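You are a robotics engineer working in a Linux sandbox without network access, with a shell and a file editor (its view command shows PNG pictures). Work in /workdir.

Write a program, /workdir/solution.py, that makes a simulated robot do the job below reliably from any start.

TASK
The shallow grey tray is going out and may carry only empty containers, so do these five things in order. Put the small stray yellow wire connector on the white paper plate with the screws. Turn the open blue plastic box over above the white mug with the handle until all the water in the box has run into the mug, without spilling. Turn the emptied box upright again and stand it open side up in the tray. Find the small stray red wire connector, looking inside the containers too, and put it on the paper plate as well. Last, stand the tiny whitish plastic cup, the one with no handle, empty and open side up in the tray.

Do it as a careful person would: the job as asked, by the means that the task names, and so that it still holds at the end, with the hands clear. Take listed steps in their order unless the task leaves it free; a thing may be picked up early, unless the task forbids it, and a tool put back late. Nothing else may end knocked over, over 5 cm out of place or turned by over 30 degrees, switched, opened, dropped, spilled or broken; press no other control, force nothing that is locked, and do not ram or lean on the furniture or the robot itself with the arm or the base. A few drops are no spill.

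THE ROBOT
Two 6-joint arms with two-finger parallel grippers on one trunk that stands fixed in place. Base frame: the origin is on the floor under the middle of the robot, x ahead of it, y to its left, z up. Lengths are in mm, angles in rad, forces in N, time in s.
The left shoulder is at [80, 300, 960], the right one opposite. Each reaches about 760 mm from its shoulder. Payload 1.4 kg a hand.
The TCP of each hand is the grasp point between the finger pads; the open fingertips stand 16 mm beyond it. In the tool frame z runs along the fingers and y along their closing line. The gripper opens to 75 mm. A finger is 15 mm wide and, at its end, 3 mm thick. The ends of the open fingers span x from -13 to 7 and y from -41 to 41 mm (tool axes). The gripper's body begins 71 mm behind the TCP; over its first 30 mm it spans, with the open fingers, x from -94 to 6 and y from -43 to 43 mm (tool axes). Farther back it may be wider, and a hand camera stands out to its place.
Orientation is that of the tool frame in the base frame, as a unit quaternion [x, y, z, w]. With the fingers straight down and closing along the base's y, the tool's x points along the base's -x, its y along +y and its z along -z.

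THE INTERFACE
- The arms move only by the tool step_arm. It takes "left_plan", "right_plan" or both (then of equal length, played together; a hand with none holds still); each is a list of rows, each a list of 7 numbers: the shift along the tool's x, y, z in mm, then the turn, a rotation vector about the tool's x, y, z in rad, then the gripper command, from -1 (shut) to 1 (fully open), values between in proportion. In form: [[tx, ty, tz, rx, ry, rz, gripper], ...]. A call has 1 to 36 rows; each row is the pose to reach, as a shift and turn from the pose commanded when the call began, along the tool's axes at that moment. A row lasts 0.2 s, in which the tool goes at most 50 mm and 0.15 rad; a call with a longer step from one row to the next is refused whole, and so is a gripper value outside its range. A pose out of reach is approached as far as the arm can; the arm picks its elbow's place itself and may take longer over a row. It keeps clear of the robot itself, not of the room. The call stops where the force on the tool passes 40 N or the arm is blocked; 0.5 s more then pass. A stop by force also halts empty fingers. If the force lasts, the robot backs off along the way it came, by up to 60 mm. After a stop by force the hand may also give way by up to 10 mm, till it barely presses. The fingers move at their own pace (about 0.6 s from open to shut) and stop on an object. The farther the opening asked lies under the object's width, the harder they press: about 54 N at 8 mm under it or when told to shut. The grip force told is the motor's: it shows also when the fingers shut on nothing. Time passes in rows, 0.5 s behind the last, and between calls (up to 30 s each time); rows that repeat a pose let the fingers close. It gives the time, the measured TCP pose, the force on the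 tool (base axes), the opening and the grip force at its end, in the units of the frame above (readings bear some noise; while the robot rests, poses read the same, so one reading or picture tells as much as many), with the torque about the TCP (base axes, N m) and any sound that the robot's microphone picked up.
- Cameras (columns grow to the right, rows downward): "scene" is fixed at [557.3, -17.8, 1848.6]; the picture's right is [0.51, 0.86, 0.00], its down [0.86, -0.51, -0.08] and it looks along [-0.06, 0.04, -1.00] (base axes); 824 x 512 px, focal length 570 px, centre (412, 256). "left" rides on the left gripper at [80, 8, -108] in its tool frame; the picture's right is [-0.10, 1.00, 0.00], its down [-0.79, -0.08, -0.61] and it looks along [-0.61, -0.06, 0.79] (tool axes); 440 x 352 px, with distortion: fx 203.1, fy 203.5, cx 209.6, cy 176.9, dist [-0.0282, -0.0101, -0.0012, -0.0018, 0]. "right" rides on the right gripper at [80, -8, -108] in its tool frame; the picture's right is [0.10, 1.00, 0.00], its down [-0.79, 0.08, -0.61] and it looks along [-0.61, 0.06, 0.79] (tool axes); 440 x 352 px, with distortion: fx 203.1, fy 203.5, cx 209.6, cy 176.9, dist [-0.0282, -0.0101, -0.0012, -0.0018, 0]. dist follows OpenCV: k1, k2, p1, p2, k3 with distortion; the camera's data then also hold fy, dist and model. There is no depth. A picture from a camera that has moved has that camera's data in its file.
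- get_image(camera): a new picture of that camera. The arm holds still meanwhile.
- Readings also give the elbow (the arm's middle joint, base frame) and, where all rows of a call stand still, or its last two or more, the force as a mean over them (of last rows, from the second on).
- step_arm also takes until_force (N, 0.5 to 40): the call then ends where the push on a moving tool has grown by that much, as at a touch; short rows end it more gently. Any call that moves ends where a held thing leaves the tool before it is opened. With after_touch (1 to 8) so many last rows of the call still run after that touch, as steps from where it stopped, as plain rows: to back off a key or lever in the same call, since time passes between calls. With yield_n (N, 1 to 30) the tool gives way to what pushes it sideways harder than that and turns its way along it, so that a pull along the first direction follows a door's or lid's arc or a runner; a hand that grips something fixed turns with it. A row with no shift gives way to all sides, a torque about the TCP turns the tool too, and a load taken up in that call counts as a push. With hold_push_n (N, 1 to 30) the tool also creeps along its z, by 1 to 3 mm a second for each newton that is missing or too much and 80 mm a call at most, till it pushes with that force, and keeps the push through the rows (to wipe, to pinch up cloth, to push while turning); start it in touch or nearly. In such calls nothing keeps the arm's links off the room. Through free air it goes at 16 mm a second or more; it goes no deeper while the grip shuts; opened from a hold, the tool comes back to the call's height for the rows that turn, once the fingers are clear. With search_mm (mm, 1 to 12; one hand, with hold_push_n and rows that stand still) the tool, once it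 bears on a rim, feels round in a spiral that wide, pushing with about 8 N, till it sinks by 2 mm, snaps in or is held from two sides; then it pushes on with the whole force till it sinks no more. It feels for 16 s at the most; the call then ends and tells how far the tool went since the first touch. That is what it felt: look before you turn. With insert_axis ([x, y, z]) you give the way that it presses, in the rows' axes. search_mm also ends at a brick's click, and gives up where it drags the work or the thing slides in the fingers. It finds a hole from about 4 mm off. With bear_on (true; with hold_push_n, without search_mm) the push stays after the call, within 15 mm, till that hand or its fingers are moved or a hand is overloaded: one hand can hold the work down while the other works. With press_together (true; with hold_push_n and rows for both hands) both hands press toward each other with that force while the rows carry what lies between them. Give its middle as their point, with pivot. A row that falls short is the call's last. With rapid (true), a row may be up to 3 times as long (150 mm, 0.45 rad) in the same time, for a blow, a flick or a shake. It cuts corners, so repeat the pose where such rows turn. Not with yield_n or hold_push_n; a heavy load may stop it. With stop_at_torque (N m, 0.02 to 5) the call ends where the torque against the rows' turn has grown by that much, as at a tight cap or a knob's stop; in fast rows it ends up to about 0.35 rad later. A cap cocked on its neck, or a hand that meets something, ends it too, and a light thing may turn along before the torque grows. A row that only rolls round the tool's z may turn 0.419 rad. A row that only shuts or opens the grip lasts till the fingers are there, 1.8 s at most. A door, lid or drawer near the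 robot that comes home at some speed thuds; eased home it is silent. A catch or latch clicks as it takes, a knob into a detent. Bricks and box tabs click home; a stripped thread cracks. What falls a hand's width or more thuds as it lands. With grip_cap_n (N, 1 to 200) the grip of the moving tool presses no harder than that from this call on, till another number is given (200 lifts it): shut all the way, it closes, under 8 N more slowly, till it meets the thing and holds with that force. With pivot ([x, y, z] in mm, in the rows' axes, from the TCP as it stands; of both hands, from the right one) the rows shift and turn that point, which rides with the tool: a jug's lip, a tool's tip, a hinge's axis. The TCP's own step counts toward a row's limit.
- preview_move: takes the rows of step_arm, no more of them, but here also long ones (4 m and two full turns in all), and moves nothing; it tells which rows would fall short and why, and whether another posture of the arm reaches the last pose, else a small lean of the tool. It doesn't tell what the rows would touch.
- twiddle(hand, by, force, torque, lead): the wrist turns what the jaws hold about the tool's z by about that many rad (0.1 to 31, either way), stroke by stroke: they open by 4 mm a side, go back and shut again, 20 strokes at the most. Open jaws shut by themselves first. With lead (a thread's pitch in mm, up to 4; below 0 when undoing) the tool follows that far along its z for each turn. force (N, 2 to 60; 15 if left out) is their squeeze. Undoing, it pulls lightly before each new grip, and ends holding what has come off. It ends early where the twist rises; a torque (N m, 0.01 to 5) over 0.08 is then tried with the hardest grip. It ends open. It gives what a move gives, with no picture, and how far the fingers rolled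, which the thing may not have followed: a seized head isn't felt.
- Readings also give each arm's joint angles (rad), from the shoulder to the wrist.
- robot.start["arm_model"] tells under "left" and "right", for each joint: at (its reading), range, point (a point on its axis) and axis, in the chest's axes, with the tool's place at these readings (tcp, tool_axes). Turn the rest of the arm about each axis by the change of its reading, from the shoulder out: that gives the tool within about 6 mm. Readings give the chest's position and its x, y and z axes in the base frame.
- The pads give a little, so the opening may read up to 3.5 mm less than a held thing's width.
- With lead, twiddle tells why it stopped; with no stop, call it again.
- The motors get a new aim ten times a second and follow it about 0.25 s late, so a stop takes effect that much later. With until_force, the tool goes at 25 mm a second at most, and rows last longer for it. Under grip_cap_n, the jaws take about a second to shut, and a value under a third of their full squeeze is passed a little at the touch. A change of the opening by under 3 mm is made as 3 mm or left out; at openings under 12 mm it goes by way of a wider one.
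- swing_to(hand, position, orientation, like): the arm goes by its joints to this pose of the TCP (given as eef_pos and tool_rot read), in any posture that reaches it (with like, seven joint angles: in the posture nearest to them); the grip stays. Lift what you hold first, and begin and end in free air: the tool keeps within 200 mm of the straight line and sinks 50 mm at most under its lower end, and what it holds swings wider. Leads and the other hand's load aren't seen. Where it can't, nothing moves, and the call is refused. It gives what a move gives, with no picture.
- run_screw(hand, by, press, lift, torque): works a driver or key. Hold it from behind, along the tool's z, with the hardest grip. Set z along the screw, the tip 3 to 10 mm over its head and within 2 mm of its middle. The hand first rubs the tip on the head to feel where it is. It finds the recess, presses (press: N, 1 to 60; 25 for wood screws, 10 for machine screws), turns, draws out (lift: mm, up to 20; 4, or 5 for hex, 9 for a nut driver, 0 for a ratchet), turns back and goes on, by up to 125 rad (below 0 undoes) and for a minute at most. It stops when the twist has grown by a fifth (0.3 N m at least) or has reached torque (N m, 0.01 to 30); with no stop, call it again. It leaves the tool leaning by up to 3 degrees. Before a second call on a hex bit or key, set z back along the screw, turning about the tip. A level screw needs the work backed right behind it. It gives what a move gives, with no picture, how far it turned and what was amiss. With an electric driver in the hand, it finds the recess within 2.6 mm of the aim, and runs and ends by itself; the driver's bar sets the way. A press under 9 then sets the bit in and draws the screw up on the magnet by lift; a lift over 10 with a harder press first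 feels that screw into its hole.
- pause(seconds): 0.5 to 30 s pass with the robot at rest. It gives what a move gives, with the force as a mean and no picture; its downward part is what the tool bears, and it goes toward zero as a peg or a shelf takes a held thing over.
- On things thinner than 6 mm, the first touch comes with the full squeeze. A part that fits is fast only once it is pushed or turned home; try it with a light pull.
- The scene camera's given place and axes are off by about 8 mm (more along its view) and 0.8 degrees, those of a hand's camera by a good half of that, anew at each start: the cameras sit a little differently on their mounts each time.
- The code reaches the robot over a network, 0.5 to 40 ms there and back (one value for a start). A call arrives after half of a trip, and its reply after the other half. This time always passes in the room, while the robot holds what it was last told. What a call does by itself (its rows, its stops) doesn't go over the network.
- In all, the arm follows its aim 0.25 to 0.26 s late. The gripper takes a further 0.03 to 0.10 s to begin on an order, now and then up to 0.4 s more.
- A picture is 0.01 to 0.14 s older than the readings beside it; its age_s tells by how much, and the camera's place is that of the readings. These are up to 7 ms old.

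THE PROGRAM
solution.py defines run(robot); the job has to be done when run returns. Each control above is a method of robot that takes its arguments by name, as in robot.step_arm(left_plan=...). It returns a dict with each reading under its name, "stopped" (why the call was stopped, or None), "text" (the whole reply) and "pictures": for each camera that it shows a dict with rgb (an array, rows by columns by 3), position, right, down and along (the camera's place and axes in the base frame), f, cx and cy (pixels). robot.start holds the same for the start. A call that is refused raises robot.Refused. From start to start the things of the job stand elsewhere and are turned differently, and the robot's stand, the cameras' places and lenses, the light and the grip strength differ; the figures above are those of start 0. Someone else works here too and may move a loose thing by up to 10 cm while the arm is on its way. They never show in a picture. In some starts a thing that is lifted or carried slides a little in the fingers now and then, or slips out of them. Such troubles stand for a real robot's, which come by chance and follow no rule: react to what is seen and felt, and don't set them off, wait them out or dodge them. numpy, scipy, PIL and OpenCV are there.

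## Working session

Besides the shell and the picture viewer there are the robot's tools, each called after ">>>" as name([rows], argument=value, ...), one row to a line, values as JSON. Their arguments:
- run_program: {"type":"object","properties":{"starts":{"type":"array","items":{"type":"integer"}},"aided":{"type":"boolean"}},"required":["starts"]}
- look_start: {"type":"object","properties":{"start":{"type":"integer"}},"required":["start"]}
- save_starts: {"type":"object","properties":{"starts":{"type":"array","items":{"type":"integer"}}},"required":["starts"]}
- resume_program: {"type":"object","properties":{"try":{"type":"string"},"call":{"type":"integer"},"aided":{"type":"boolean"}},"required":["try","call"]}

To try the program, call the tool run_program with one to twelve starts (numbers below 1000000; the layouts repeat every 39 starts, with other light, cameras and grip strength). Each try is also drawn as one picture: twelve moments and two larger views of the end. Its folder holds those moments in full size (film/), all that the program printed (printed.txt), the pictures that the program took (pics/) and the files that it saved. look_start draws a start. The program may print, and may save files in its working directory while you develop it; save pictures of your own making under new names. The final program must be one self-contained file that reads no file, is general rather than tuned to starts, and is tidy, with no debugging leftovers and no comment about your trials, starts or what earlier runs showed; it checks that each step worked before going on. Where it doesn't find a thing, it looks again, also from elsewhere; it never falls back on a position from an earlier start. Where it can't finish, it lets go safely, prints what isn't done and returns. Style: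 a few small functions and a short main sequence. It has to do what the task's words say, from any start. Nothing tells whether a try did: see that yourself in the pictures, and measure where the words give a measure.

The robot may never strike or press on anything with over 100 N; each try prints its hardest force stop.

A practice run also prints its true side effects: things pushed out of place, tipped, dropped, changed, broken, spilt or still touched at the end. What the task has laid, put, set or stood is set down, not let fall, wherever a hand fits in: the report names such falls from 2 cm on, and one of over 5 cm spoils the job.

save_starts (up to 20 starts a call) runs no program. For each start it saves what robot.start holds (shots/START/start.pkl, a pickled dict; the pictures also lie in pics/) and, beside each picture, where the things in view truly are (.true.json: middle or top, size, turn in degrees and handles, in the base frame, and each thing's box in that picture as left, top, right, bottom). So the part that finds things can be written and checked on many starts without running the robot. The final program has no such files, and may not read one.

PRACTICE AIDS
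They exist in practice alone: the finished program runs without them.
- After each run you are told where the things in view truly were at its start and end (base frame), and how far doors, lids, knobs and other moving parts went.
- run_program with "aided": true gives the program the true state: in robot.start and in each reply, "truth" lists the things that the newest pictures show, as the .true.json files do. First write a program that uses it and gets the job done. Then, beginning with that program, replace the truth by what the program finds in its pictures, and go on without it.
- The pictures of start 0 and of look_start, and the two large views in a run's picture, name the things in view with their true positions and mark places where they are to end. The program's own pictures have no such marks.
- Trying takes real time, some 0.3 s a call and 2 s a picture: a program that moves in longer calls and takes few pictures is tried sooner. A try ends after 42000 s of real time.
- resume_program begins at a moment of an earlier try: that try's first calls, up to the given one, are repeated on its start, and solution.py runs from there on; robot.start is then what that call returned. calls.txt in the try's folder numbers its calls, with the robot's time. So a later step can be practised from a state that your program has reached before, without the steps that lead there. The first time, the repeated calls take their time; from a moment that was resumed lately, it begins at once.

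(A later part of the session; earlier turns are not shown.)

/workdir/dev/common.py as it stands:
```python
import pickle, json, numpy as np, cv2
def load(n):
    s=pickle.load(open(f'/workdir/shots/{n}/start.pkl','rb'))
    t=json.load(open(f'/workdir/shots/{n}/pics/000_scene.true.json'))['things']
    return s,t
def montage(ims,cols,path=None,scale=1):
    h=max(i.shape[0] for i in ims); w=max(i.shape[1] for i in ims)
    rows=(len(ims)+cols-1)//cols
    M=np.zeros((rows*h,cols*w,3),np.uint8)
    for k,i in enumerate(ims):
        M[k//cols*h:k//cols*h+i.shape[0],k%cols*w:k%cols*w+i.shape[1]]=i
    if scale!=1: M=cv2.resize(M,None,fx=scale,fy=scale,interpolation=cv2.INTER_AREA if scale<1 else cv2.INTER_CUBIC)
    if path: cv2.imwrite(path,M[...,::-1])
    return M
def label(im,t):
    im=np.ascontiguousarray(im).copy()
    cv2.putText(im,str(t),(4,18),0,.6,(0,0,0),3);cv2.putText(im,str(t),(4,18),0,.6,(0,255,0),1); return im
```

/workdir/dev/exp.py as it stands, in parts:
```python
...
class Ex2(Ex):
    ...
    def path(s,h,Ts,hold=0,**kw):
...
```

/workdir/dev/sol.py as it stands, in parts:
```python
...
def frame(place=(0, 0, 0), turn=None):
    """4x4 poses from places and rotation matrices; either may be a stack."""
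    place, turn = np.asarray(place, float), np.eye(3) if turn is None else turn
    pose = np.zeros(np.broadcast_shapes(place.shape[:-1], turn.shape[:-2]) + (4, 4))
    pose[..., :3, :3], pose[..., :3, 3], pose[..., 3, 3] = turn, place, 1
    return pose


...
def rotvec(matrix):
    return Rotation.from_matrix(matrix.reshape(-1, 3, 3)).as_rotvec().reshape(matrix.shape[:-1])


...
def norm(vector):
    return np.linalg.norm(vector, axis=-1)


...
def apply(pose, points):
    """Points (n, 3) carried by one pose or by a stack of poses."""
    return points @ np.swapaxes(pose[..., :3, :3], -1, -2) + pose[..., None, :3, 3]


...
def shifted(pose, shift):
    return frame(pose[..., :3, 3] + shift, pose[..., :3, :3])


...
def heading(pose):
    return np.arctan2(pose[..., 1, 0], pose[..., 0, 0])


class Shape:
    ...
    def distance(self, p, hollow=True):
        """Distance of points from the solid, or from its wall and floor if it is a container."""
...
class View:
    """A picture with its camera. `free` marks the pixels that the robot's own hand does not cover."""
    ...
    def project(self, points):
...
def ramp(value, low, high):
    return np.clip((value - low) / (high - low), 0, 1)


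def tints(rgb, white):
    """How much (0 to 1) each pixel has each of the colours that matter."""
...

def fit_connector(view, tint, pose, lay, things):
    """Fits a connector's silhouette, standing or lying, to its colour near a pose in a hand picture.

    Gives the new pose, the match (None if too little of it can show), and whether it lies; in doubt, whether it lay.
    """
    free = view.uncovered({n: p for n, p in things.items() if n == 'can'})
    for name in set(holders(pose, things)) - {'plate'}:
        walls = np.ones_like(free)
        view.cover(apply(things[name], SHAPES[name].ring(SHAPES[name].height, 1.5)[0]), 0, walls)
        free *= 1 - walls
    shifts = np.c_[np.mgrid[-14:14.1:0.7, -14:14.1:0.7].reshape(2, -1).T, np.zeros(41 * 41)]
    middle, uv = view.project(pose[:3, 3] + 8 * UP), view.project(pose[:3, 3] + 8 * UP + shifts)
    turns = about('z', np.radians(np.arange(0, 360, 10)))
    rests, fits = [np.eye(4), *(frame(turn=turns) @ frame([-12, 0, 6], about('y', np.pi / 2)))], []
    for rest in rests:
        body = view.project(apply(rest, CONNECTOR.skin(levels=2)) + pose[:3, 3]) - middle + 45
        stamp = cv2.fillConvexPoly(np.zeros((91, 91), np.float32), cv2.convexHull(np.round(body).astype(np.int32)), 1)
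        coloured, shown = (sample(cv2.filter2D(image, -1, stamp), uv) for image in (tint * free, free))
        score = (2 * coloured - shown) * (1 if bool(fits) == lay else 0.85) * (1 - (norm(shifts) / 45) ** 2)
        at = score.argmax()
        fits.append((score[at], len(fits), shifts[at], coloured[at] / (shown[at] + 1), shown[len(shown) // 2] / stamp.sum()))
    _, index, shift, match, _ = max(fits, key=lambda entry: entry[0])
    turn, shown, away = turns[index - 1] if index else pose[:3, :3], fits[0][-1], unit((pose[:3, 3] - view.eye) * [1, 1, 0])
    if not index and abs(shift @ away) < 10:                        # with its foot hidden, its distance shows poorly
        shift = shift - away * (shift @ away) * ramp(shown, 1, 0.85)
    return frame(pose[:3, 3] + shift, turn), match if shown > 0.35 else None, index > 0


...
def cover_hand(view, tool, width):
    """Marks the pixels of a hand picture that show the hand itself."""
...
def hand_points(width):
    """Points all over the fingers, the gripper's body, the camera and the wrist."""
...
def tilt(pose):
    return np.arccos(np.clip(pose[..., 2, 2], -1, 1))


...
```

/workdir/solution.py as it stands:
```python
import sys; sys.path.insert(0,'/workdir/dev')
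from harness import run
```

```bash
cd /workdir/runs; awk '/PICK box/{p=1} p' 027_start2221/trace.txt | head -52 | cut -c1-150; echo; head -50 027_start2233/trace.txt | grep -v "look\|slide" | cut -c1-170
```

```text
58 102 PICK box left 1.1 (-90 -25 0) open 28
60 109  watch box -, can 1.01, cup 1.01, mug 1.00, pla 1.00, tra 0.99
61 109  look l 224 (-1.3 1.9 -3.8) 1.0 w 28.3
61 109   check box 0.51 (0.1 -0.7) -0.1 
62 112  slide (-0.2 -0.6 0.6) F (-2 1 0)
63 112  look l 239 (0.2 -0.4 -0.4) 0.3 w 28.3
63 112   check box 0.51 (-0.0 0.1) 0.1 
66 116  slide (-0.5 0.6 -0.2) F (-2 -0 -1)
67 117  fingers (0, 200) 2.5 49.9
68 120  slide (-4.1 0.4 -4.5) F (-1 -1 -4)
69 120   gauge 0.22 (-1.4 1.1 6.2) (-0.6 -4.0 -0.3) tilt 3
69 120  look l 151 (-0.6 -0.5 -0.7) 0.0 w 2.4
71 126  watch can 1.00, cup 1.01, mug 0.86, pla 1.00, tra 1.00
72 126   gauge 0.41 (-1.0 0.0 2.5) (-0.5 -2.2 -0.4) tilt 2
72 126  look l 130 (2.3 1.0 0.1) 0.4 w 2.5
74 130  slide (0.0 0.7 0.5) F (-3 -0 -2)
75 130   gauge 0.47 (0.4 -0.3 -0.3) (0.4 0.1 0.3) tilt 1
75 130  look l 171 (1.4 0.7 -1.1) 0.3 w 2.5
76 132  slide (1.2 0.7 -0.9) F (5 0 0)
77 134  fingers (28,) 28.5 0.1
78 136  slide (1.4 0.9 2.0) F (0 -0 -1)
80 143 SURVEY pla 1.09/0.61, tra 1.02/0.55, box 0.95/0.60 MOVED 4, mug 1.04/0.56, cup 1.57/0.46, can 0.41/-, yel 0.79/-, red 0.72/- blue 0.00
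80 143 PICK box left 1.9 (180 -50 0) open 75.0
82 150  watch box -, can 1.00, cup 1.00, mug 0.98, pla 1.00, tra 0.99
83 150  look l 217 (-0.4 0.3 0.9) 1.0 w 74.8
83 150   check box 0.50 (-0.1 -0.2) 0.5 
86 155  slide (-0.1 0.7 -0.2) F (-2 0 0)
87 155  look l 220 (-0.1 -0.1 0.2) 0.2 w 74.8
87 155   check box 0.49 (1.1 -0.5) -1.0 
89 158  slide (0.6 0.5 -0.8) F (-3 1 0)
90 160  fingers (0, 200) 56.5 50.3
91 162  slide (-6.9 2.5 -7.9) F (0 0 -4)
92 162   gauge 0.45 (0.1 -0.8 -1.1) (0.0 -1.5 -0.6) tilt 1
92 162  look l 167 (-0.4 -0.6 -0.2) 0.2 w 56.5
94 169  watch can 0.99, cup 1.00, mug 1.03, pla 0.99, tra 1.03
95 169   gauge 0.53 (-0.9 0.3 -0.2) (-0.2 -1.4 -0.2) tilt 1
95 169  look l 160 (0.6 -1.6 0.1) 0.5 w 56.5
95 169   check mug 0.36 (-1.0 1.4) 0.0 
97 174   gauge 0.43 (-0.0 -0.2 -0.1) (0.3 -0.1 0.2) tilt 19
97 174  look l 160 (0.5 1.6 -1.4) 0.3 w 56.5
97 174   check mug 0.47 (-1.2 -6.5) 0.0 
99 178   gauge 0.45 (0.6 0.1 0.2) (-0.2 0.6 -0.2) tilt 39
99 178  look l 151 (-0.1 -1.0 0.7) 0.5 w 56.5
101 183   gauge 0.37 (0.6 -0.1 -0.1) (0.1 0.5 0.1) tilt 57
101 183  look l 159 (0.1 0.2 0.9) 0.1 w 56.5
103 187   gauge 0.35 (0.3 -0.2 0.1) (0.2 0.6 0.2) tilt 77
103 187  look l 193 (-0.4 -0.8 1.2) 0.3 w 56.4
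105 192   gauge 0.42 (-2.1 -0.2 0.4) (0.3 -1.6 0.7) tilt 95
105 192  look l 165 (0.2 0.0 1.9) 0.4 w 56.4
109 207   gauge 0.49 (-2.2 0.9 1.0) (-0.6 -1.1 -0.5) tilt 1
109 207  look l 167 (-1.1 -0.5 -0.2) 0.2 w 56.2
111 218   ! stopped in row 5 (left hand): the held thing left the tool; the commanded pose is now the measured one ['stopped in row 5 (left hand): the

12 11 SURVEY pla 1.02/0.56, tra 1.06/0.59, box 1.00/0.61, mug 1.02/0.59, cup 1.64/0.49, can 0.30/-, yel 0.73/-, red 0.72/- blue 0.00
12 11 PICK yellow right 0.6 (120 -36 0) open 25
14 29  watch box 1.01, can 0.97, cup -, mug 1.01, pla 1.00, tra 1.05
15 29   check yellow 0.77 (1.4 0.0) 0.0 
18 34   check yellow 0.88 (-4.9 8.4) 120.0 LIES
18 34 Setback: the yellow has moved.
21 44 SURVEY pla 1.00/0.56, tra 1.06/0.59, box 1.00/0.60, mug 1.02/0.59, cup 1.67/0.49, can 0.31/-, yel 0.70/-, red 0.73/- blue 0.00
21 44 PICK yellow right 1.1 (180 0 0) open 26
23 53  watch box 1.00, can 1.01, cup -, mug 0.97, pla 1.00, tra 1.07
24 53   check yellow 0.94 (4.9 -8.4) 0.0 
24 53 Setback: the yellow has moved.
26 60 SURVEY pla 1.01/0.56, tra 1.06/0.59, box 1.00/0.61, mug 1.01/0.58, cup 1.66/0.49, can 0.30/-, yel 0.73/-, red 0.73/- blue 0.00
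26 60 PICK yellow right 0.6 (105 -36 0) open 25
28 74  watch box 1.00, can 0.96, cup -, mug 1.00, pla 0.99, tra 1.05
29 74   check yellow 0.76 (0.7 0.0) 0.0 
31 77   check yellow 0.90 (-3.5 10.5) 110.0 LIES
31 77 Setback: the yellow has moved.
34 87 SURVEY pla 1.02/0.55, tra 1.06/0.59, box 1.00/0.61, mug 1.02/0.59, cup 1.67/0.49, can 0.31/-, yel 0.60/-, red 0.73/- blue 0.00
34 87 PICK yellow right 1.2 (180 0 0) open 26
36 96  watch box 1.01, can 1.01, cup -, mug 0.97, pla 1.00, tra 1.04
37 96   check yellow 0.96 (3.5 -9.8) 0.0 
37 96 Setback: the yellow has moved.
39 104 SURVEY pla 1.00/0.55, tra 1.06/0.59, box 1.00/0.61, mug 1.02/0.59, cup 1.69/0.50, can 0.30/-, yel 0.73/-, red 0.73/- blue 0.00
39 104 PICK yellow right 0.6 (120 -36 0) open 25
41 118  watch box 1.01, can 1.00, cup -, mug 1.00, pla 1.00, tra 1.02
42 118   check yellow 0.73 (0.7 2.1) 0.0 
46 123   check yellow 0.87 (-6.3 9.1) 120.0 LIES
46 123 Setback: the yellow has moved.
49 134 SURVEY pla 1.01/0.55, tra 1.06/0.59, box 1.00/0.61, mug 1.02/0.59, cup 1.66/0.48, can 0.31/-, yel 0.52/-, red 0.73/- blue 0.00
49 134 PICK yellow right 1.2 (180 5 0) open 26
51 143  watch box 1.00, can 0.96, cup -, mug 1.01, pla 0.99, tra 1.06
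52 143   check yellow 0.97 (6.3 -10.5) 0.0 
52 143 Setback: the yellow has moved.
```

```bash
cd /workdir/runs; grep -v "None \['stops so far" 027_start2224/trace.txt | awk '/DROP yellow/{p=1} p' | head -40 | cut -c1-130; echo; awk '$1>=111 && $1<=125' 027_start2221/trace.txt | cut -c1-170; ls 027_start2233/pics/*.png | head -24 | xargs -n1 basename | tr '\n' ' '
```

```text
24 40 DROP yellow 38
25 41  fingers (25.7,) 25.7 0.1
26 43  slide (-0.1 -0.9 -0.4) F (0 -1 -2)
27 45 Setback: the yellow slipped out of the fingers.
28 46  fingers (25,) 24.6 0.0
30 52 SURVEY pla 1.16/0.61, tra 1.05/0.61, box 1.04/0.56, mug 1.05/0.58, cup 1.64/0.46, can 0.37/-, yel 0.71/-, red 0.57/- blue 0.
30 52 PICK yellow right 0.7 (105 -36 0) open 25
32 65  watch box 1.02, can 0.91, cup 0.80, mug 1.03, pla 1.00, tra 1.07
33 65  look r 167 (1.4 -7.0 0.7) 2.7 w 24.6
33 65   check yellow -0.00 (0.0 0.0) 0.0 LIES
33 65 Setback: the yellow is not where it was.
35 72 SURVEY pla 1.16/0.61, tra 1.04/0.61, box 1.04/0.56, mug 1.04/0.57, cup 1.64/0.45, can 0.38/-, yel 0.74/- MOVED 84, red 0.57/
35 72 PICK yellow right 1.5 (60 -36 0) open 25
37 82  watch box 1.01, can 1.01, cup 1.04, mug 1.01, pla 1.00, tra 1.01
38 82  look r 110 (1.8 -0.6 -2.8) 0.7 w 24.6
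38 82   check yellow 0.96 (2.8 4.9) 0.0 
42 88  slide (-0.4 -0.5 -0.2) F (1 -0 -2)
43 88  look r 75 (-0.0 -2.0 0.7) 1.0 w 24.6
43 88   check yellow 0.97 (1.4 0.0) 0.0 
47 93   ! stopped in row 2 (right hand): the force on the tool passed its limit at 93 N (the readings are from after the stop); th
47 93 Setback: the right arm did not arrive (stopped in row 2 (right hand): the force on the tool passed its limit at 93 N (the re
48 95  slide (-0.6 -2.9 -3.8) F (0 1 -3)
50 102 SURVEY pla 1.16/0.61, tra 0.78/0.60 MOVED 15, box 1.05/0.56, mug 1.04/0.57, cup 1.65/0.46, can 0.39/-, yel 0.73/- MOVED 16,
50 102 PICK yellow right 2.4 (45 -36 0) open 25
52 111  watch box 1.00, can 1.02, cup 1.01, mug 0.99, pla 1.00, tra 1.03
53 111  look r 121 (-0.5 -0.4 -0.6) 0.2 w 24.6
53 111   check yellow 0.97 (1.4 1.4) 0.0 
57 117  slide (-0.6 0.9 -0.7) F (3 3 -1)
58 117  look r 71 (-0.0 -1.4 0.8) 0.7 w 24.6
58 117   check yellow 0.97 (2.1 0.0) 0.0 
60 120  slide (-0.9 -0.8 -0.8) F (-4 -4 1)
61 122  fingers (0, 15) 12.1 13.6
62 124  slide (-0.7 -2.2 -6.6) F (-0 -1 -2)
63 124  look r 103 (-1.0 0.6 -0.3) 0.1 w 12.1
65 129  watch box 1.00, can -, cup -, mug 0.98, pla 0.84, tra 0.95
66 129  look r 97 (0.8 1.9 5.0) 0.4 w 12.1
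66 129   check plate 0.38 (-1.5 -7.1) 0.0 
68 133  slide (0.0 -0.7 -0.2) F (-5 -1 1)
69 133  look r 66 (0.1 0.7 0.5) 0.6 w 12.1
69 133   check plate 0.37 (1.6 0.2) 0.0 

111 218   ! stopped in row 5 (left hand): the held thing left the tool; the commanded pose is now the measured one ['stopped in row 5 (left hand): the held thing left the
111 218 Setback: the box slipped out of the fingers.
112 219  fingers (75.0,) 74.5 0.1
114 224 SURVEY pla 1.07/0.61, tra 0.86/0.59, box 0.46/0.49, mug 1.04/0.56 MOVED 6, cup 1.59/0.46, can 0.41/-, yel 0.79/-, red 0.72/- blue 0.86
114 224 PICK box left 0.1 (-0 -10 0) open 75.0
116 232  watch box -, can 1.00, cup 1.00, mug 0.82, pla 1.00, tra 1.06
117 232  look l 226 (0.4 -4.4 -1.1) 0.4 w 74.5
117 232   check box 0.57 (0.0 0.9) -0.0 
118 234  slide (-1.1 -0.2 -0.2) F (-2 1 1)
119 234  look l 226 (-0.7 -1.1 0.1) 0.2 w 74.5
119 234   check box 0.57 (0.4 0.8) 0.5 
120 237  slide (1.1 0.1 -0.1) F (0 -0 2)
121 238  fingers (0, 200) 56.2 49.0
122 240  slide (-3.2 1.3 -4.3) F (0 0 -2)
123 240   gauge 0.41 (-0.6 -0.8 0.4) (-0.0 -0.1 1.5) tilt 1
123 240  look l 156 (-0.2 0.1 -0.4) 0.1 w 56.2
000_left.png 000_right.png 000_scene.png 001_left.png 003_left.png 006_left.png 007_right.png 009_right.png 012_right.png 013_scene.png 014_scene.png 017_scene.png 018_right.png 021_right.png 026_scene.png 029_scene.png 030_right.png 033_scene.png 036_scene.png 037_right.png 039_right.png 044_scene.png 047_scene.png 048_right.png 
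```

```bash
cd /workdir/dev; cat > rc.py <<'E'
import pickle,sys,cv2,numpy as np
import sol as S
from common import montage,label
def looks(run):
    L=pickle.load(open(f'/workdir/runs/{run}/log.pkl','rb')); out=[]
    for k,a,r in L:
        if k=='get_image' and a['camera']!='scene': pic=r['pictures'][a['camera']]
        if k=='mark' and a=='look': out.append([pic,r,None])
        if k=='mark' and a=='check': out[-1][2]=r
    return out
def view_of(pic,r):
    v=S.View(pic); v.pose=r['cam']; S.cover_hand(v,r['tool'],r['width']); return v
if __name__=='__main__':
    tiles=[]
    for run,ns in (('027_start2233',(15,18,24,31)),('027_start2224',(38,43,53,58))):
        for pic,r,c in looks(run):
            if r['n'] in ns:
                v=view_of(pic,r); p=r['things']['yellow']; u=v.project(p[:3,3]+8*S.UP)
                t=S.ramp(S.tints(v.rgb,r['white'])['yellow'],0.1,0.5)
                for im in (v.rgb,(np.dstack([t,t*v.free,v.free*0.4])*255).astype(np.uint8)):
                    tiles.append(label(cv2.resize(cv2.getRectSubPix(im,(100,100),tuple(map(float,u))),None,fx=2.4,fy=2.4,interpolation=cv2.INTER_CUBIC),run[-4:]+' %d'%r['n']))
    montage(tiles,8,'/workdir/out/a.png')
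E
python3 rc.py
```

```text
(no output)
```

View /workdir/out/a.png

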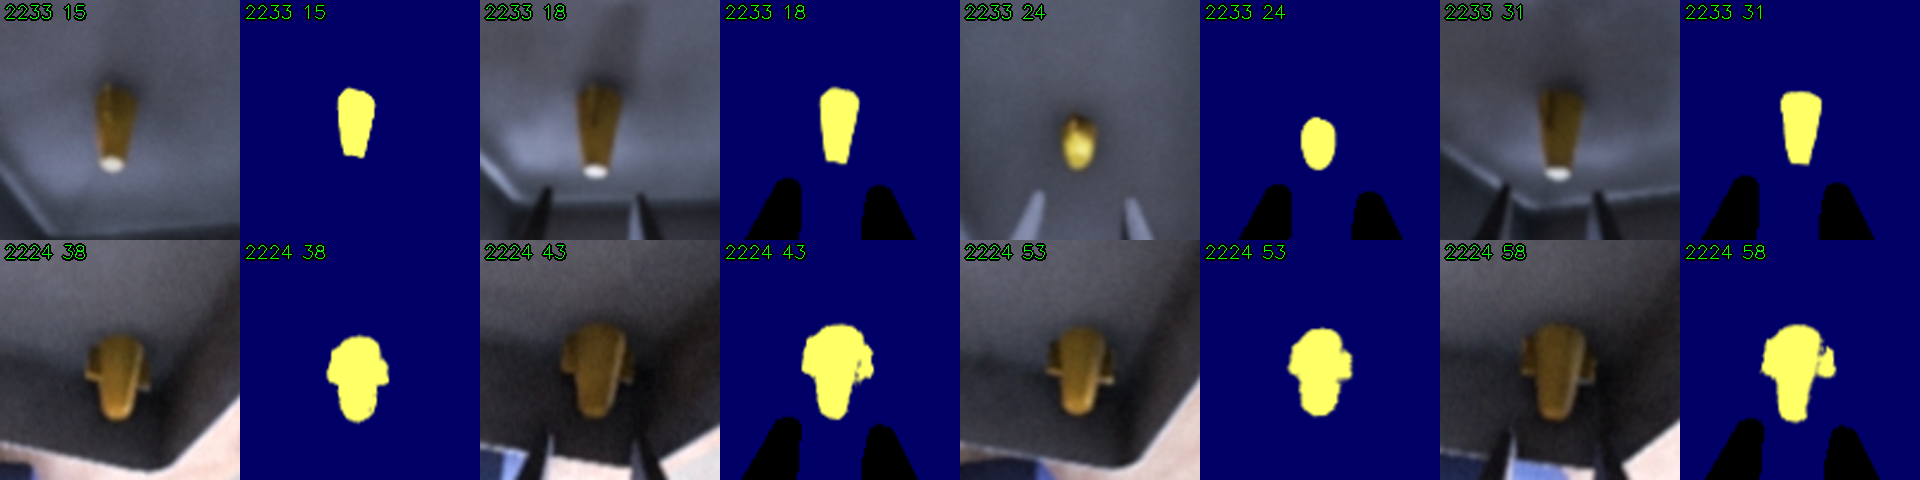

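```bash
cd /workdir/dev; python3 - <<'E'
import pickle,numpy as np,sol as S,glob
np.set_printoptions(precision=1,suppress=True,linewidth=200)
L=pickle.load(open('/workdir/runs/027_start2224/log.pkl','rb')); n=0
for k,a,r in L[1:]:
    if k=='mark':
        if a=='look' and r['n']==43:
            th=r['things']; T=r['tool']; print('yellow in tray',(S.inv(th['tray'])@th['yellow'])[:3,3])
            for dz in (0,15,25,33):
                W=S.apply(S.shifted(T,[0,0,-dz]),S.hand_points(25)); d=S.SHAPES['tray'].distance(S.apply(S.inv(th['tray']),W)); i=d.argmin(); print(dz,d.min(),S.hand_points(25)[i],S.apply(S.inv(th['tray']),W)[i])
        continue
    n+=1
    if 39<=n<=48 and k=='step_arm': print(n,r['right_eef_pos'],r['right_ft_force'],np.array(a['right_plan'])[-1,:3],len(a['right_plan']))
F=[]
for f in glob.glob('/workdir/runs/02[467]*/log.pkl'):
    for k,a,r in pickle.load(open(f,'rb'))[1:]:
        if k=='step_arm':
            s='left' if 'left_plan' in a else 'right'; F.append(np.linalg.norm(r[s+'_ft_force']))
F=np.array(F); print(len(F),np.percentile(F,[50,90,99,99.7]),np.sort(F)[-25:])
E
```

```text
39 [441.1, 103.5, 808.4] [2.8, 1.1, 1.5] [16.9  0.  33.4] 7
40 [437.6, 102.0, 805.3] [2.7, 1.1, -2.3] [-8.4  2.4 -8.7] 2
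41 [437.4, 101.6, 807.9] [-0.2, -0.4, -2.0] [-4.5 -2.1 -3.3] 2
42 [438.1, 101.9, 808.5] [1.1, -0.3, -1.6] [-0.6 -0.6  0.8] 2
yellow in tray [ 74.4 -54.8   4. ]
0 4.025374435321669 [ -6.3 -15.4  15.4] [ 60.6 -65.6  43.5]
15 1.491649046695363 [-10.6 -16.   10. ] [ 60.  -66.1  35.4]
25 0.9986012395467285 [-19.4 -17.3  -2. ] [ 58.7 -66.6  40.3]
33 -0.44121541878917014 [  5.6 -15.4  15.4] [ 58.1 -56.3   3.6]
44 [448.6, 113.5, 805.4] [-3.6, -4.9, 5.6] [24.2  1.5 29.1] 6
45 [451.0, 117.0, 804.3] [-3.5, -4.5, 9.3] [25.5  4.1  8.3] 2
46 [453.6, 117.8, 802.8] [-0.4, 0.0, 10.3] [26.1  1.8  4.9] 2
47 [441.3, 105.2, 779.8] [0.2, 0.4, 0.8] [26.   7.7  2.3] 2
48 [439.9, 100.6, 833.2] [0.4, 1.0, -3.0] [-47.8  -3.9 -53.9] 8
1992 [ 2.6  5.3  8.3 10. ] [ 8.1  8.1  8.2  8.2  8.3  8.3  8.4  8.4  8.5  8.5  8.7  8.8  8.8  9.1  9.2  9.3  9.4  9.6 10.  10.1 10.3 10.9 11.  11.3 12. ]
```

```bash
cd /workdir/dev; cat > rc2.py <<'E'
import os; os.environ['OMP_NUM_THREADS']='1'
from rc import *
import glob
out=[]
for d in sorted(glob.glob('/workdir/runs/0*/log.pkl')):
    run=d.split('/')[-2]
    if int(run[:3])<11 or not os.path.exists(d[:-7]+'trace.txt'): continue
    tr=open(d[:-7]+'trace.txt').read().split('\n'); drop={nm:min([int(l.split()[0]) for l in tr if 'DROP '+nm in l] or [999]) for nm in S.CONNECTORS}
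    try: ls=looks(run)
    except Exception as e: print(run,e); continue
    for pic,r,c in ls:
        if c and c['name'] in S.CONNECTORS:
            out.append(dict(run=run,n=r['n'],name=c['name'],dropped=r['n']>drop[c['name']],pic=pic,r={k:r.get(k) for k in ('cam','tool','width','things','white','lying')}))
pickle.dump(out,open('/tmp/conn.pkl','wb')); print(len(out),sum(o['dropped'] for o in out))
E
python3 rc2.py
```

```text
373 188
```

```bash
cd /workdir/dev; cat > rc3.py <<'E'
import os; os.environ['OMP_NUM_THREADS']='1'
from rc import *
import inspect
from multiprocessing import Pool
src=inspect.getsource(S.fit_connector).replace("* (1 if bool(fits) == lay else 0.85) * (1 - (norm(shifts) / 45) ** 2)","").replace("    _, index, shift","    return fits\n    _, index, shift")
exec(src.replace('def fit_connector','def fits_of'),S.__dict__)
D=pickle.load(open('/tmp/conn.pkl','rb'))
def one(i):
    o=D[i]; r=o['r']; v=view_of(o['pic'],r); t=S.ramp(S.tints(v.rgb,r['white'])[o['name']],0.1,0.5)
    f=S.fits_of(v,t,r['things'][o['name']],False,r['things']); l=max(f[1:],key=lambda e:e[0])
    return o['run'],o['n'],o['name'],o['dropped'],o['name'] in (r['lying'] or ()),l[0]/max(f[0][0],1),S.norm(f[0][2]),S.norm(l[2]),f[0][3],l[3],f[0][4]
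if __name__=='__main__':
    with Pool(2) as P: R=P.map(one,range(len(D)))
    pickle.dump(R,open('/tmp/R.pkl','wb'))
    und=sorted([r for r in R if not r[3] and max(r[8],r[9])>0.45],key=lambda r:-r[5])
    print('undropped',len(und),np.percentile([r[5] for r in und],[10,50,90]))
    for r in und[:16]: print('%s %d %s %d lay%d ratio %.2f sh %.0f %.0f m %.2f %.2f shown %.2f'%r)
    print('dropped')
    last=None
    for r in R:
        if r[3] and max(r[8],r[9])>0.45:
            if (r[0],r[2])!=last: print('\n',r[0][:3],r[0][-4:],r[2][0],end=': '); last=(r[0],r[2])
            print('%.2f%s(%.0f)'%(r[5],'L'*r[4],r[7]),end=' ')
E
time python3 rc3.py
```

```text
undropped 185 [0.92026289 0.99868208 1.09301746]
027_start2233 46 yellow 0 lay0 ratio 1.34 sh 1 12 m 0.71 0.87 shown 1.00
027_start2233 18 yellow 0 lay0 ratio 1.32 sh 1 11 m 0.73 0.88 shown 1.00
027_start2233 31 yellow 0 lay0 ratio 1.27 sh 2 12 m 0.74 0.90 shown 1.00
011_start97 20 yellow 0 lay0 ratio 1.23 sh 1 10 m 0.77 0.89 shown 1.00
027_start2233 29 yellow 0 lay0 ratio 1.14 sh 1 9 m 0.76 0.83 shown 1.00
011_start84 20 yellow 0 lay0 ratio 1.13 sh 2 11 m 0.86 0.98 shown 1.00
026_start2200 17 yellow 0 lay0 ratio 1.13 sh 1 8 m 0.83 0.93 shown 1.00
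026_start2215 19 yellow 0 lay0 ratio 1.12 sh 3 14 m 0.81 0.92 shown 1.00
011_start108 17 yellow 0 lay0 ratio 1.12 sh 1 7 m 0.85 0.94 shown 1.00
027_start2233 15 yellow 0 lay0 ratio 1.11 sh 1 8 m 0.77 0.82 shown 1.00
021_start2003 15 yellow 0 lay0 ratio 1.11 sh 3 8 m 0.91 0.97 shown 1.00
022_start2116 15 yellow 0 lay0 ratio 1.11 sh 2 7 m 0.81 0.87 shown 1.00
011_start95 20 yellow 0 lay0 ratio 1.11 sh 1 11 m 0.82 0.92 shown 1.00
027_start2233 42 yellow 0 lay0 ratio 1.11 sh 2 9 m 0.73 0.77 shown 1.00
022_start2116 18 yellow 0 lay0 ratio 1.11 sh 1 11 m 0.82 0.94 shown 1.00
027_start2221 15 yellow 0 lay0 ratio 1.10 sh 1 7 m 0.83 0.89 shown 1.00
dropped

 021 2000 y: 0.99(9) 0.96(9) 
 021 2000 r: 4.85(4) 
 021 2003 y: 1.78(6) 
 021 2006 r: 0.77(4) 
 021 2009 y: 1.09(10) 1.11(17) 
 021 2009 r: 1.06(8) 1.00(9) 
 021 2012 y: 3.20(3) 1.36L(2) 1.18L(0) 
 021 2015 y: 0.98(8) 0.86(8) 
 021 2015 r: 0.75(8) 1.08(9) 
 021 2018 y: 1.27(13) 
 021 2021 y: 4.82(4) 1.32L(2) 1.27L(1) 
 022 2101 y: -58.08(8) -86.14(7) -78.38(9) 
 022 2104 y: 1.48(2) 9.24L(3) 2.72L(0) 
 022 2107 y: 2.31(3) 1.15L(1) 2.29(3) 1.17L(1) 8.70(4) 1.26L(2) 1.32L(1) 
 022 2110 y: 1.89(7) 1.22L(3) 1.19L(1) 
 022 2113 y: 1.03(11) 0.90(10) 
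 022 2116 y: 4.48(10) 3.96(6) 4.50(9) 3.61(6) 
 022 2119 y: 1.00(8) 0.90(9) 
 022 2122 y: 0.94(6) 1.16(7) 
 022 2125 y: 2.81(7) 1.71L(1) 2.58L(2) 
 022 2128 y: 4.72(3) 1.36L(2) 1.27L(1) 
 026 2200 y: 0.96(10) 0.92(9) 
 026 2203 y: 0.99(7) 1.05(9) 
 026 2203 r: 0.95(7) 1.02(8) 
 026 2206 y: 1.06(12) 0.98(8) 
 026 2209 y: 0.92(9) 1.08(8) 
 026 2209 r: 1.02(6) 1.00(12) 
 026 2212 y: 1.02(5) 1.04(8) 
 026 2212 r: 1.01(10) 0.94(14) 
 026 2215 y: 1.02(10) 0.98(10) 
 026 2215 r: 0.99(4) 1.07(2) 
 026 2218 y: 1.08(10) 0.97(9) 
 026 2218 r: 0.95(6) 1.06(7) 
 026 2221 y: 2.40(6) 2.27(7) 1.04L(1) 1.78(6) 1.08L(1) 1.65(8) 1.92(6) 0.99L(1) 1.73(4) 0.91L(0) 1.44(9) 2.10(5) 1.00L(0) 1.52(8) 1.53L(5) 0.97L(1) 1.49(7) 1.25(7) 
 026 2224 y: 2.83(4) 1.14L(2) 2.23(4) 1.20L(1) 1.12L(1) 2.17(4) 1.19L(2) 1.12L(1) 2.05(2) 1.17L(0) 2.09(4) 1.16L(1) 2.11(3) 1.12L(2) 2.53(3) 1.13L(0) 1.22(2) 1.24L(1) 1.15L(2) 2.30(4) 1.12L(1) 
 026 2227 y: 1.01(8) 1.01(10) 
 027 2200 y: 0.93(6) 0.93(8) 0.96(8) 
 027 2200 r: 0.94(4) 0.90(9) 
 027 2206 y: 1.82(2) 1.13L(2) 1.07L(1) 
 027 2206 r: 0.98(1) 0.96(6) 
 027 2221 y: 1.09(10) 1.04(11) 
 027 2221 r: 1.64(7) 3.29L(3) 1.53L(14) 2.68L(11) 108.88L(5) 2.79L(4) 
 027 2224 y: 1.02(14) 0.87(11) 0.99(10) 0.86(11) 
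 027 2224 r: 0.97(4) 0.83(12) 
 027 2227 y: 0.99(7) 1.08(8) 0.97(9) 1.12(8) 
 027 2227 r: 1.06(4) 1.08(3) 
 027 2230 y: 0.96(8) 0.89(10) 
 027 2230 r: 1.41(9) 
 027 2233 y: 1.15(7) 1.31(14) 0.75L(15) 1.04(9) 0.94(11) 
 027 2233 r: 1.06(1) 1.06(4) 
 027 2236 y: 1.52(2) 1.20L(1) 1.14L(1) 
 027 2236 r: 1.10(1) 1.08(7) 
real	1m46.003s
user	3m24.856s
sys	0m1.620s
```

```bash
cd /workdir/dev; python3 - <<'E'
import pickle,numpy as np,sol as S,cv2
from common import montage,label
np.set_printoptions(precision=2,suppress=True,linewidth=200)
L=pickle.load(open('/workdir/runs/027_start2221/log.pkl','rb')); n=0; tiles=[]
for k,a,r in L[1:]:
    if k=='mark':
        if a=='look' and r['n'] in (92,109): print('held',r['n'],r['held'][:3,3],S.rotvec(r['held'][:3,:3]),'box at',(r['tool']@r['held'])[:3,3]); held=r['held']; th=r['things']
        if a=='survey' and r['n'] in (114,): print({k:(v[:3,3].round(),np.degrees(S.heading(v)).round()) for k,v in r['things'].items()})
        continue
    n+=1
    if 106<=n<=113 and k=='step_arm':
        T=S.frame(r['left_eef_pos'],S.Rotation.from_quat(r['left_tool_rot']).as_matrix())
        print(n,r['time'],r['left_eef_pos'],r['left_ft_force'],r['left_grip_width'],r['left_gripper_force'],r['left_joint angles'],len(a['left_plan']),'box',(T@held)[:3,3],np.degrees(S.tilt(T@held)).round())
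        if n==111: print(r['text'][-400:]); print(np.array(a['left_plan']))
    if k=='get_image' and n in (92,109,114,110):
        im=r['pictures'][a['camera']]['rgb']; tiles.append(label(cv2.resize(im,(560,400)),str(n)))
montage(tiles,3,'/workdir/out/a.png')
E
awk '$1>=123 && $1<=200' ../runs/027_start2221/trace.txt | grep -v " look\| watch" | cut -c1-130 | head -70
```

```text
held 92 [30.17 -0.84 26.96] [-2.86  0.01  1.29] box at [509.12 219.28 804.55]
106 196.1 [581.9, 118.4, 924.5] [0.0, -0.7, 1.5] 56.2 49.1 [0.651, 0.998, 0.0, 1.319, 0.033, 2.824, -1.669] 18 box [592.84 154.05 940.23] 114.0
107 200.6 [581.7, 118.2, 924.2] [0.5, 0.5, 0.0] 56.2 49.0 [0.651, 0.998, 0.0, 1.321, 0.033, 2.824, -1.669] 20 box [592.74 153.8  939.96] 114.0
108 207.4 [596.7, 164.6, 906.2] [-6.3, -0.2, -1.1] 56.2 48.9 [0.094, 0.826, 0.0, 1.086, 0.733, 0.848, -0.909] 31 box [596.81 164.27 865.73] 1.0
held 109 [26.37 -0.24 28.21] [-2.89  0.01  1.23] box at [603.82 172.11 864.5 ]
110 215.7 [392.5, 86.1, 889.4] [-4.2, 5.8, -1.4] 56.2 49.0 [0.766, 0.269, 0.0, 1.988, 0.476, 2.258, 1.049] 36 box [394.5   84.35 850.87] 4.0
111 217.7 [385.5, 81.6, 890.9] [-1.2, 0.4, -0.7] 0.0 37.8 [0.813, 0.374, 0.0, 1.822, 0.768, 2.356, 1.407] 12 box [388.46  80.61 852.41] 4.0
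25.1
right_gripper_force: 0.1
right_joint angles: [-1.056, 0.236, 0.0, 1.316, 1.141, 1.56, 0.002]
right_elbow: [100.0, -370.9, 1217.0]
left joints allow a turn about the tool's z of: [3.665, -0.524]
chest position: [-0.1, 0.1, 959.9]
chest axes: [[1.0, 0.0, 0.0], [0.0, 1.0, 0.0], [0.0, 0.0, 1.0]]
stopped in row 5 (left hand): the held thing left the tool; the commanded pose is now the measured one
[[ -1.32  -0.95  -3.1   -0.04  -0.01  -0.04  -1.  ]
 [  0.58   0.18  -5.94  -0.07  -0.02  -0.07  -1.  ]
 [  2.58   1.09  -8.38  -0.11  -0.02  -0.1   -1.  ]
 [  6.93   0.34  -7.33  -0.14  -0.02  -0.14  -1.  ]
 [ 11.31  -0.55  -6.09  -0.18  -0.02  -0.17  -1.  ]
 [ 15.73  -1.64  -4.65  -0.21  -0.03  -0.21  -1.  ]
 [ 20.19  -3.05  -3.03  -0.25  -0.03  -0.24  -1.  ]
 [ 26.12  -5.29  -1.38  -0.28  -0.02  -0.28  -1.  ]
 [ 34.   -10.75   9.    -0.28  -0.02  -0.28  -1.  ]
 [ 38.92 -12.66  15.02  -0.28  -0.02  -0.28  -1.  ]
 [ 40.58 -13.27  17.03  -0.28  -0.02  -0.28  -1.  ]
 [ 40.58 -13.27  17.03  -0.28  -0.02  -0.28  -1.  ]]
112 219.2 [385.5, 81.7, 890.9] [-0.5, 0.1, -0.9] 74.5 0.1 [0.813, 0.374, 0.0, 1.822, 0.768, 2.356, 1.407] 3 box [388.47  80.69 852.41] 4.0
113 224.4 [255.6, 642.2, 1050.1] [2.8, 1.1, 0.3] 74.5 0.0 [-1.051, 0.26, 0.0, 1.267, 1.168, 1.573, -0.002] 23 box [ 249.97  632.04 1013.27] 21.0
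{'plate': (array([ 613., -116.,  747.]), np.float64(0.0)), 'tray': (array([428.,  51., 747.]), np.float64(134.0)), 'mug': (array([594., 115., 747.]), np.float64(0.0)), 'handle': (array([636.,  78., 747.]), np.float64(-42.0)), 'cup': (array([ 301., -155.,  747.]), np.float64(0.0)), 'can': (array([ 394., -158.,  747.]), np.float64(0.0)), 'red': (array([ 300., -154.,  751.]), np.float64(0.0)), 'yellow': (array([600., -64., 751.]), np.float64(0.0)), 'box': (array([413.,  75., 751.]), np.float64(62.0))}
123 240   gauge 0.41 (-0.6 -0.8 0.4) (-0.0 -0.1 1.5) tilt 1
128 258   gauge 0.46 (0.7 1.1 2.9) (-0.1 -2.0 -1.9) tilt 2
128 258   check tray 0.51 (0.4 -0.8) 0.2 
130 261  slide (-0.1 -0.4 0.1) F (1 0 1)
131 261   gauge 0.47 (0.3 -0.5 -0.4) (0.1 -0.0 0.5) tilt 0
131 261   check tray 0.53 (0.0 -0.3) 0.1 
132 263  slide (-0.5 -0.2 0.8) F (1 -0 3)
133 265  fingers (75.0,) 75.0 0.0
134 267  slide (0.3 2.1 -1.6) F (0 -0 -4)
136 274 SURVEY pla 1.07/0.61, tra 0.78/0.59, box 0.83/0.47, mug 1.04/0.56, cup 1.59/0.47, can 0.40/-, yel 0.79/-, red 0.71/- blue 
136 274 PICK red right 2.0 (90 -28 0) open 25
139 284   check red 0.94 (1.4 -2.0) 0.0 
140 287  slide (0.4 0.4 0.0) F (-0 2 3)
141 287   check red 0.96 (-0.2 -0.0) 0.0 
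145 292  slide (0.4 0.9 0.9) F (2 1 -2)
146 294  fingers (0, 15) 12.2 9.9
147 296  slide (0.2 1.0 0.5) F (-0 -1 -2)
147 296 DROP red 35
148 298  fingers (26.2,) 26.1 0.0
149 300  slide (0.7 -1.4 -0.4) F (0 -0 -3)
150 302 Setback: the red slipped out of the fingers.
151 303  fingers (25,) 25.1 0.1
153 310 SURVEY pla 1.07/0.61, tra 0.79/0.59, box 0.82/0.47, mug 1.03/0.56, cup 1.47/0.47, can 0.41/-, yel 0.79/-, red 0.69/- blue 
153 310 PICK red right 5.0 (60 -24 0) open 25
156 317   check red 0.76 (-6.3 2.1) 0.0 LIES
156 317 Setback: the red has moved.
158 324 SURVEY pla 1.08/0.62, tra 0.78/0.59, box 0.82/0.46, mug 1.03/0.56, cup 1.46/0.47, can 0.42/-, yel 0.79/-, red 0.69/- blue 
158 324 PICK red right 2.1 (100 -20 -8) open 38
160 336 Setback: the can seems to have moved.
162 343 SURVEY pla 1.07/0.61, tra 0.78/0.59, box 0.82/0.46, mug 1.04/0.56, cup 1.47/0.47, can 0.41/-, yel 0.79/-, red 0.69/- blue 
162 343 PICK red right 2.1 (100 -20 -8) open 38
165 354   check red 0.68 (2.1 2.1) 170.0 LIES
169 376  slide (0.9 -0.8 -0.3) F (1 -1 1)
170 376   check red 0.92 (-0.7 -14.0) 70.0 LIES
170 376 Setback: the red has moved.
171 379  slide (-2.2 -1.2 -1.7) F (-1 1 -2)
173 383 SURVEY pla 1.07/0.61, tra 0.79/0.59, box 0.82/0.47, mug 1.03/0.56, cup 1.48/0.47, can 0.40/-, yel 0.79/-, red 0.68/- blue 
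173 383 PICK red right 1.5 (-100 -5 0) open 38
176 394   check red 0.82 (-2.1 10.5) -50.0 LIES
176 394 Setback: the red has moved.
179 404 SURVEY pla 1.07/0.61, tra 0.78/0.59, box 0.82/0.46, mug 1.03/0.56, cup 1.47/0.47, can 0.41/-, yel 0.79/-, red 0.69/- blue 
179 404 PICK red right 1.8 (-90 -10 -8) open 38
182 416   check red 0.65 (4.2 2.8) -10.0 LIES
183 419  slide (0.2 -0.2 0.7) F (-0 0 2)
184 419   check red 0.64 (-3.5 -1.4) -180.0 LIES
186 436 Setback: the right arm did not arrive (it fell short).
187 438  slide (19.2 -2.6 -11.9) F (-4 -0 -1)
189 442 SURVEY pla 1.07/0.62, tra 0.79/0.58, box 0.83/0.48, mug 1.04/0.56, cup 0.05/0.10 UNSEEN, can 0.40/-, yel 0.79/-, red 0.09/
```

View /workdir/out/a.png

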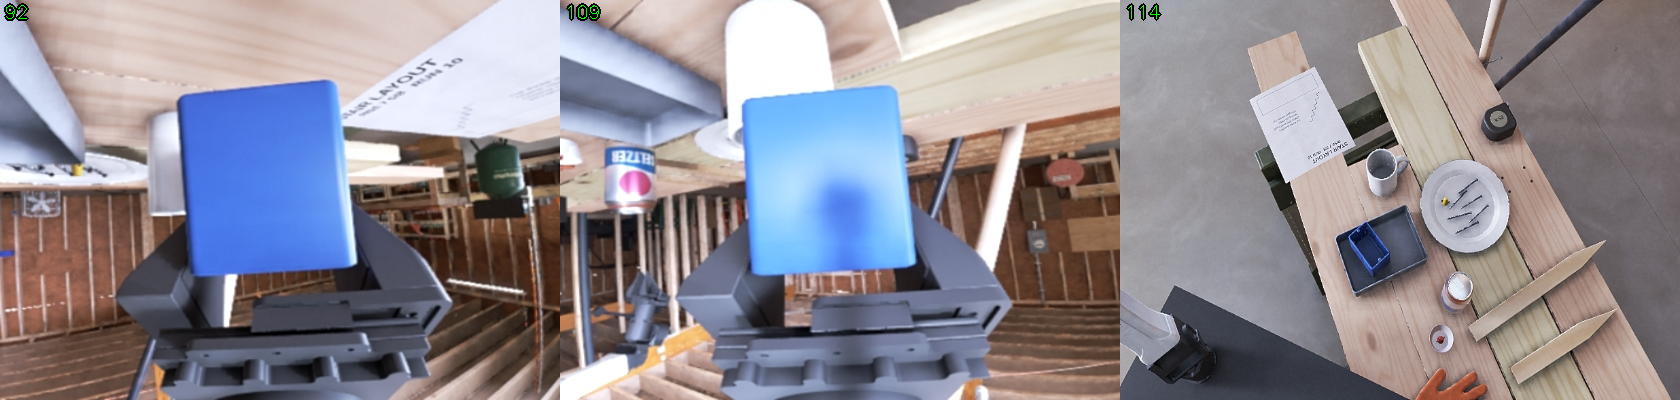

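```bash
cd /workdir; ls; wc -l src/*; cat dev/build.py; cat dev/ed.py
```

```text
dev
out
pics
runs
shots
solution.py
src
src_v1
src_v2
src_v3
src_v4
start0
  171 src/10_base.py
  179 src/20_vision.py
   58 src/25_track.py
  245 src/27_find.py
   56 src/30_hand.py
   66 src/35_kin.py
   42 src/38_drift.py
  224 src/40_arm.py
  159 src/50_plan.py
  202 src/60_steps.py
 1402 total
import glob,sys
def source(upto='99'):
    return ''.join(open(f).read() for f in sorted(glob.glob('/workdir/src/[0-9]*.py')) if f.split('/')[-1][:2]<=upto)
if __name__=='__main__':
    open('/workdir/dev/sol.py','w').write(source())
    if len(sys.argv)>1: open('/workdir/solution.py','w').write(source())
def sub(p,*pairs):
    p='/workdir/src/'+p; s=open(p).read()
    for a,b in zip(pairs[::2],pairs[1::2]):
        assert s.count(a)==1,(p,a,s.count(a)); s=s.replace(a,b)
    open(p,'w').write(s)
def cut(p,a,b,new):
    p='/workdir/src/'+p; s=open(p).read(); i=s.index(a); j=s.index(b,i) if b else len(s); open(p,'w').write(s[:i]+new+s[j:])
```

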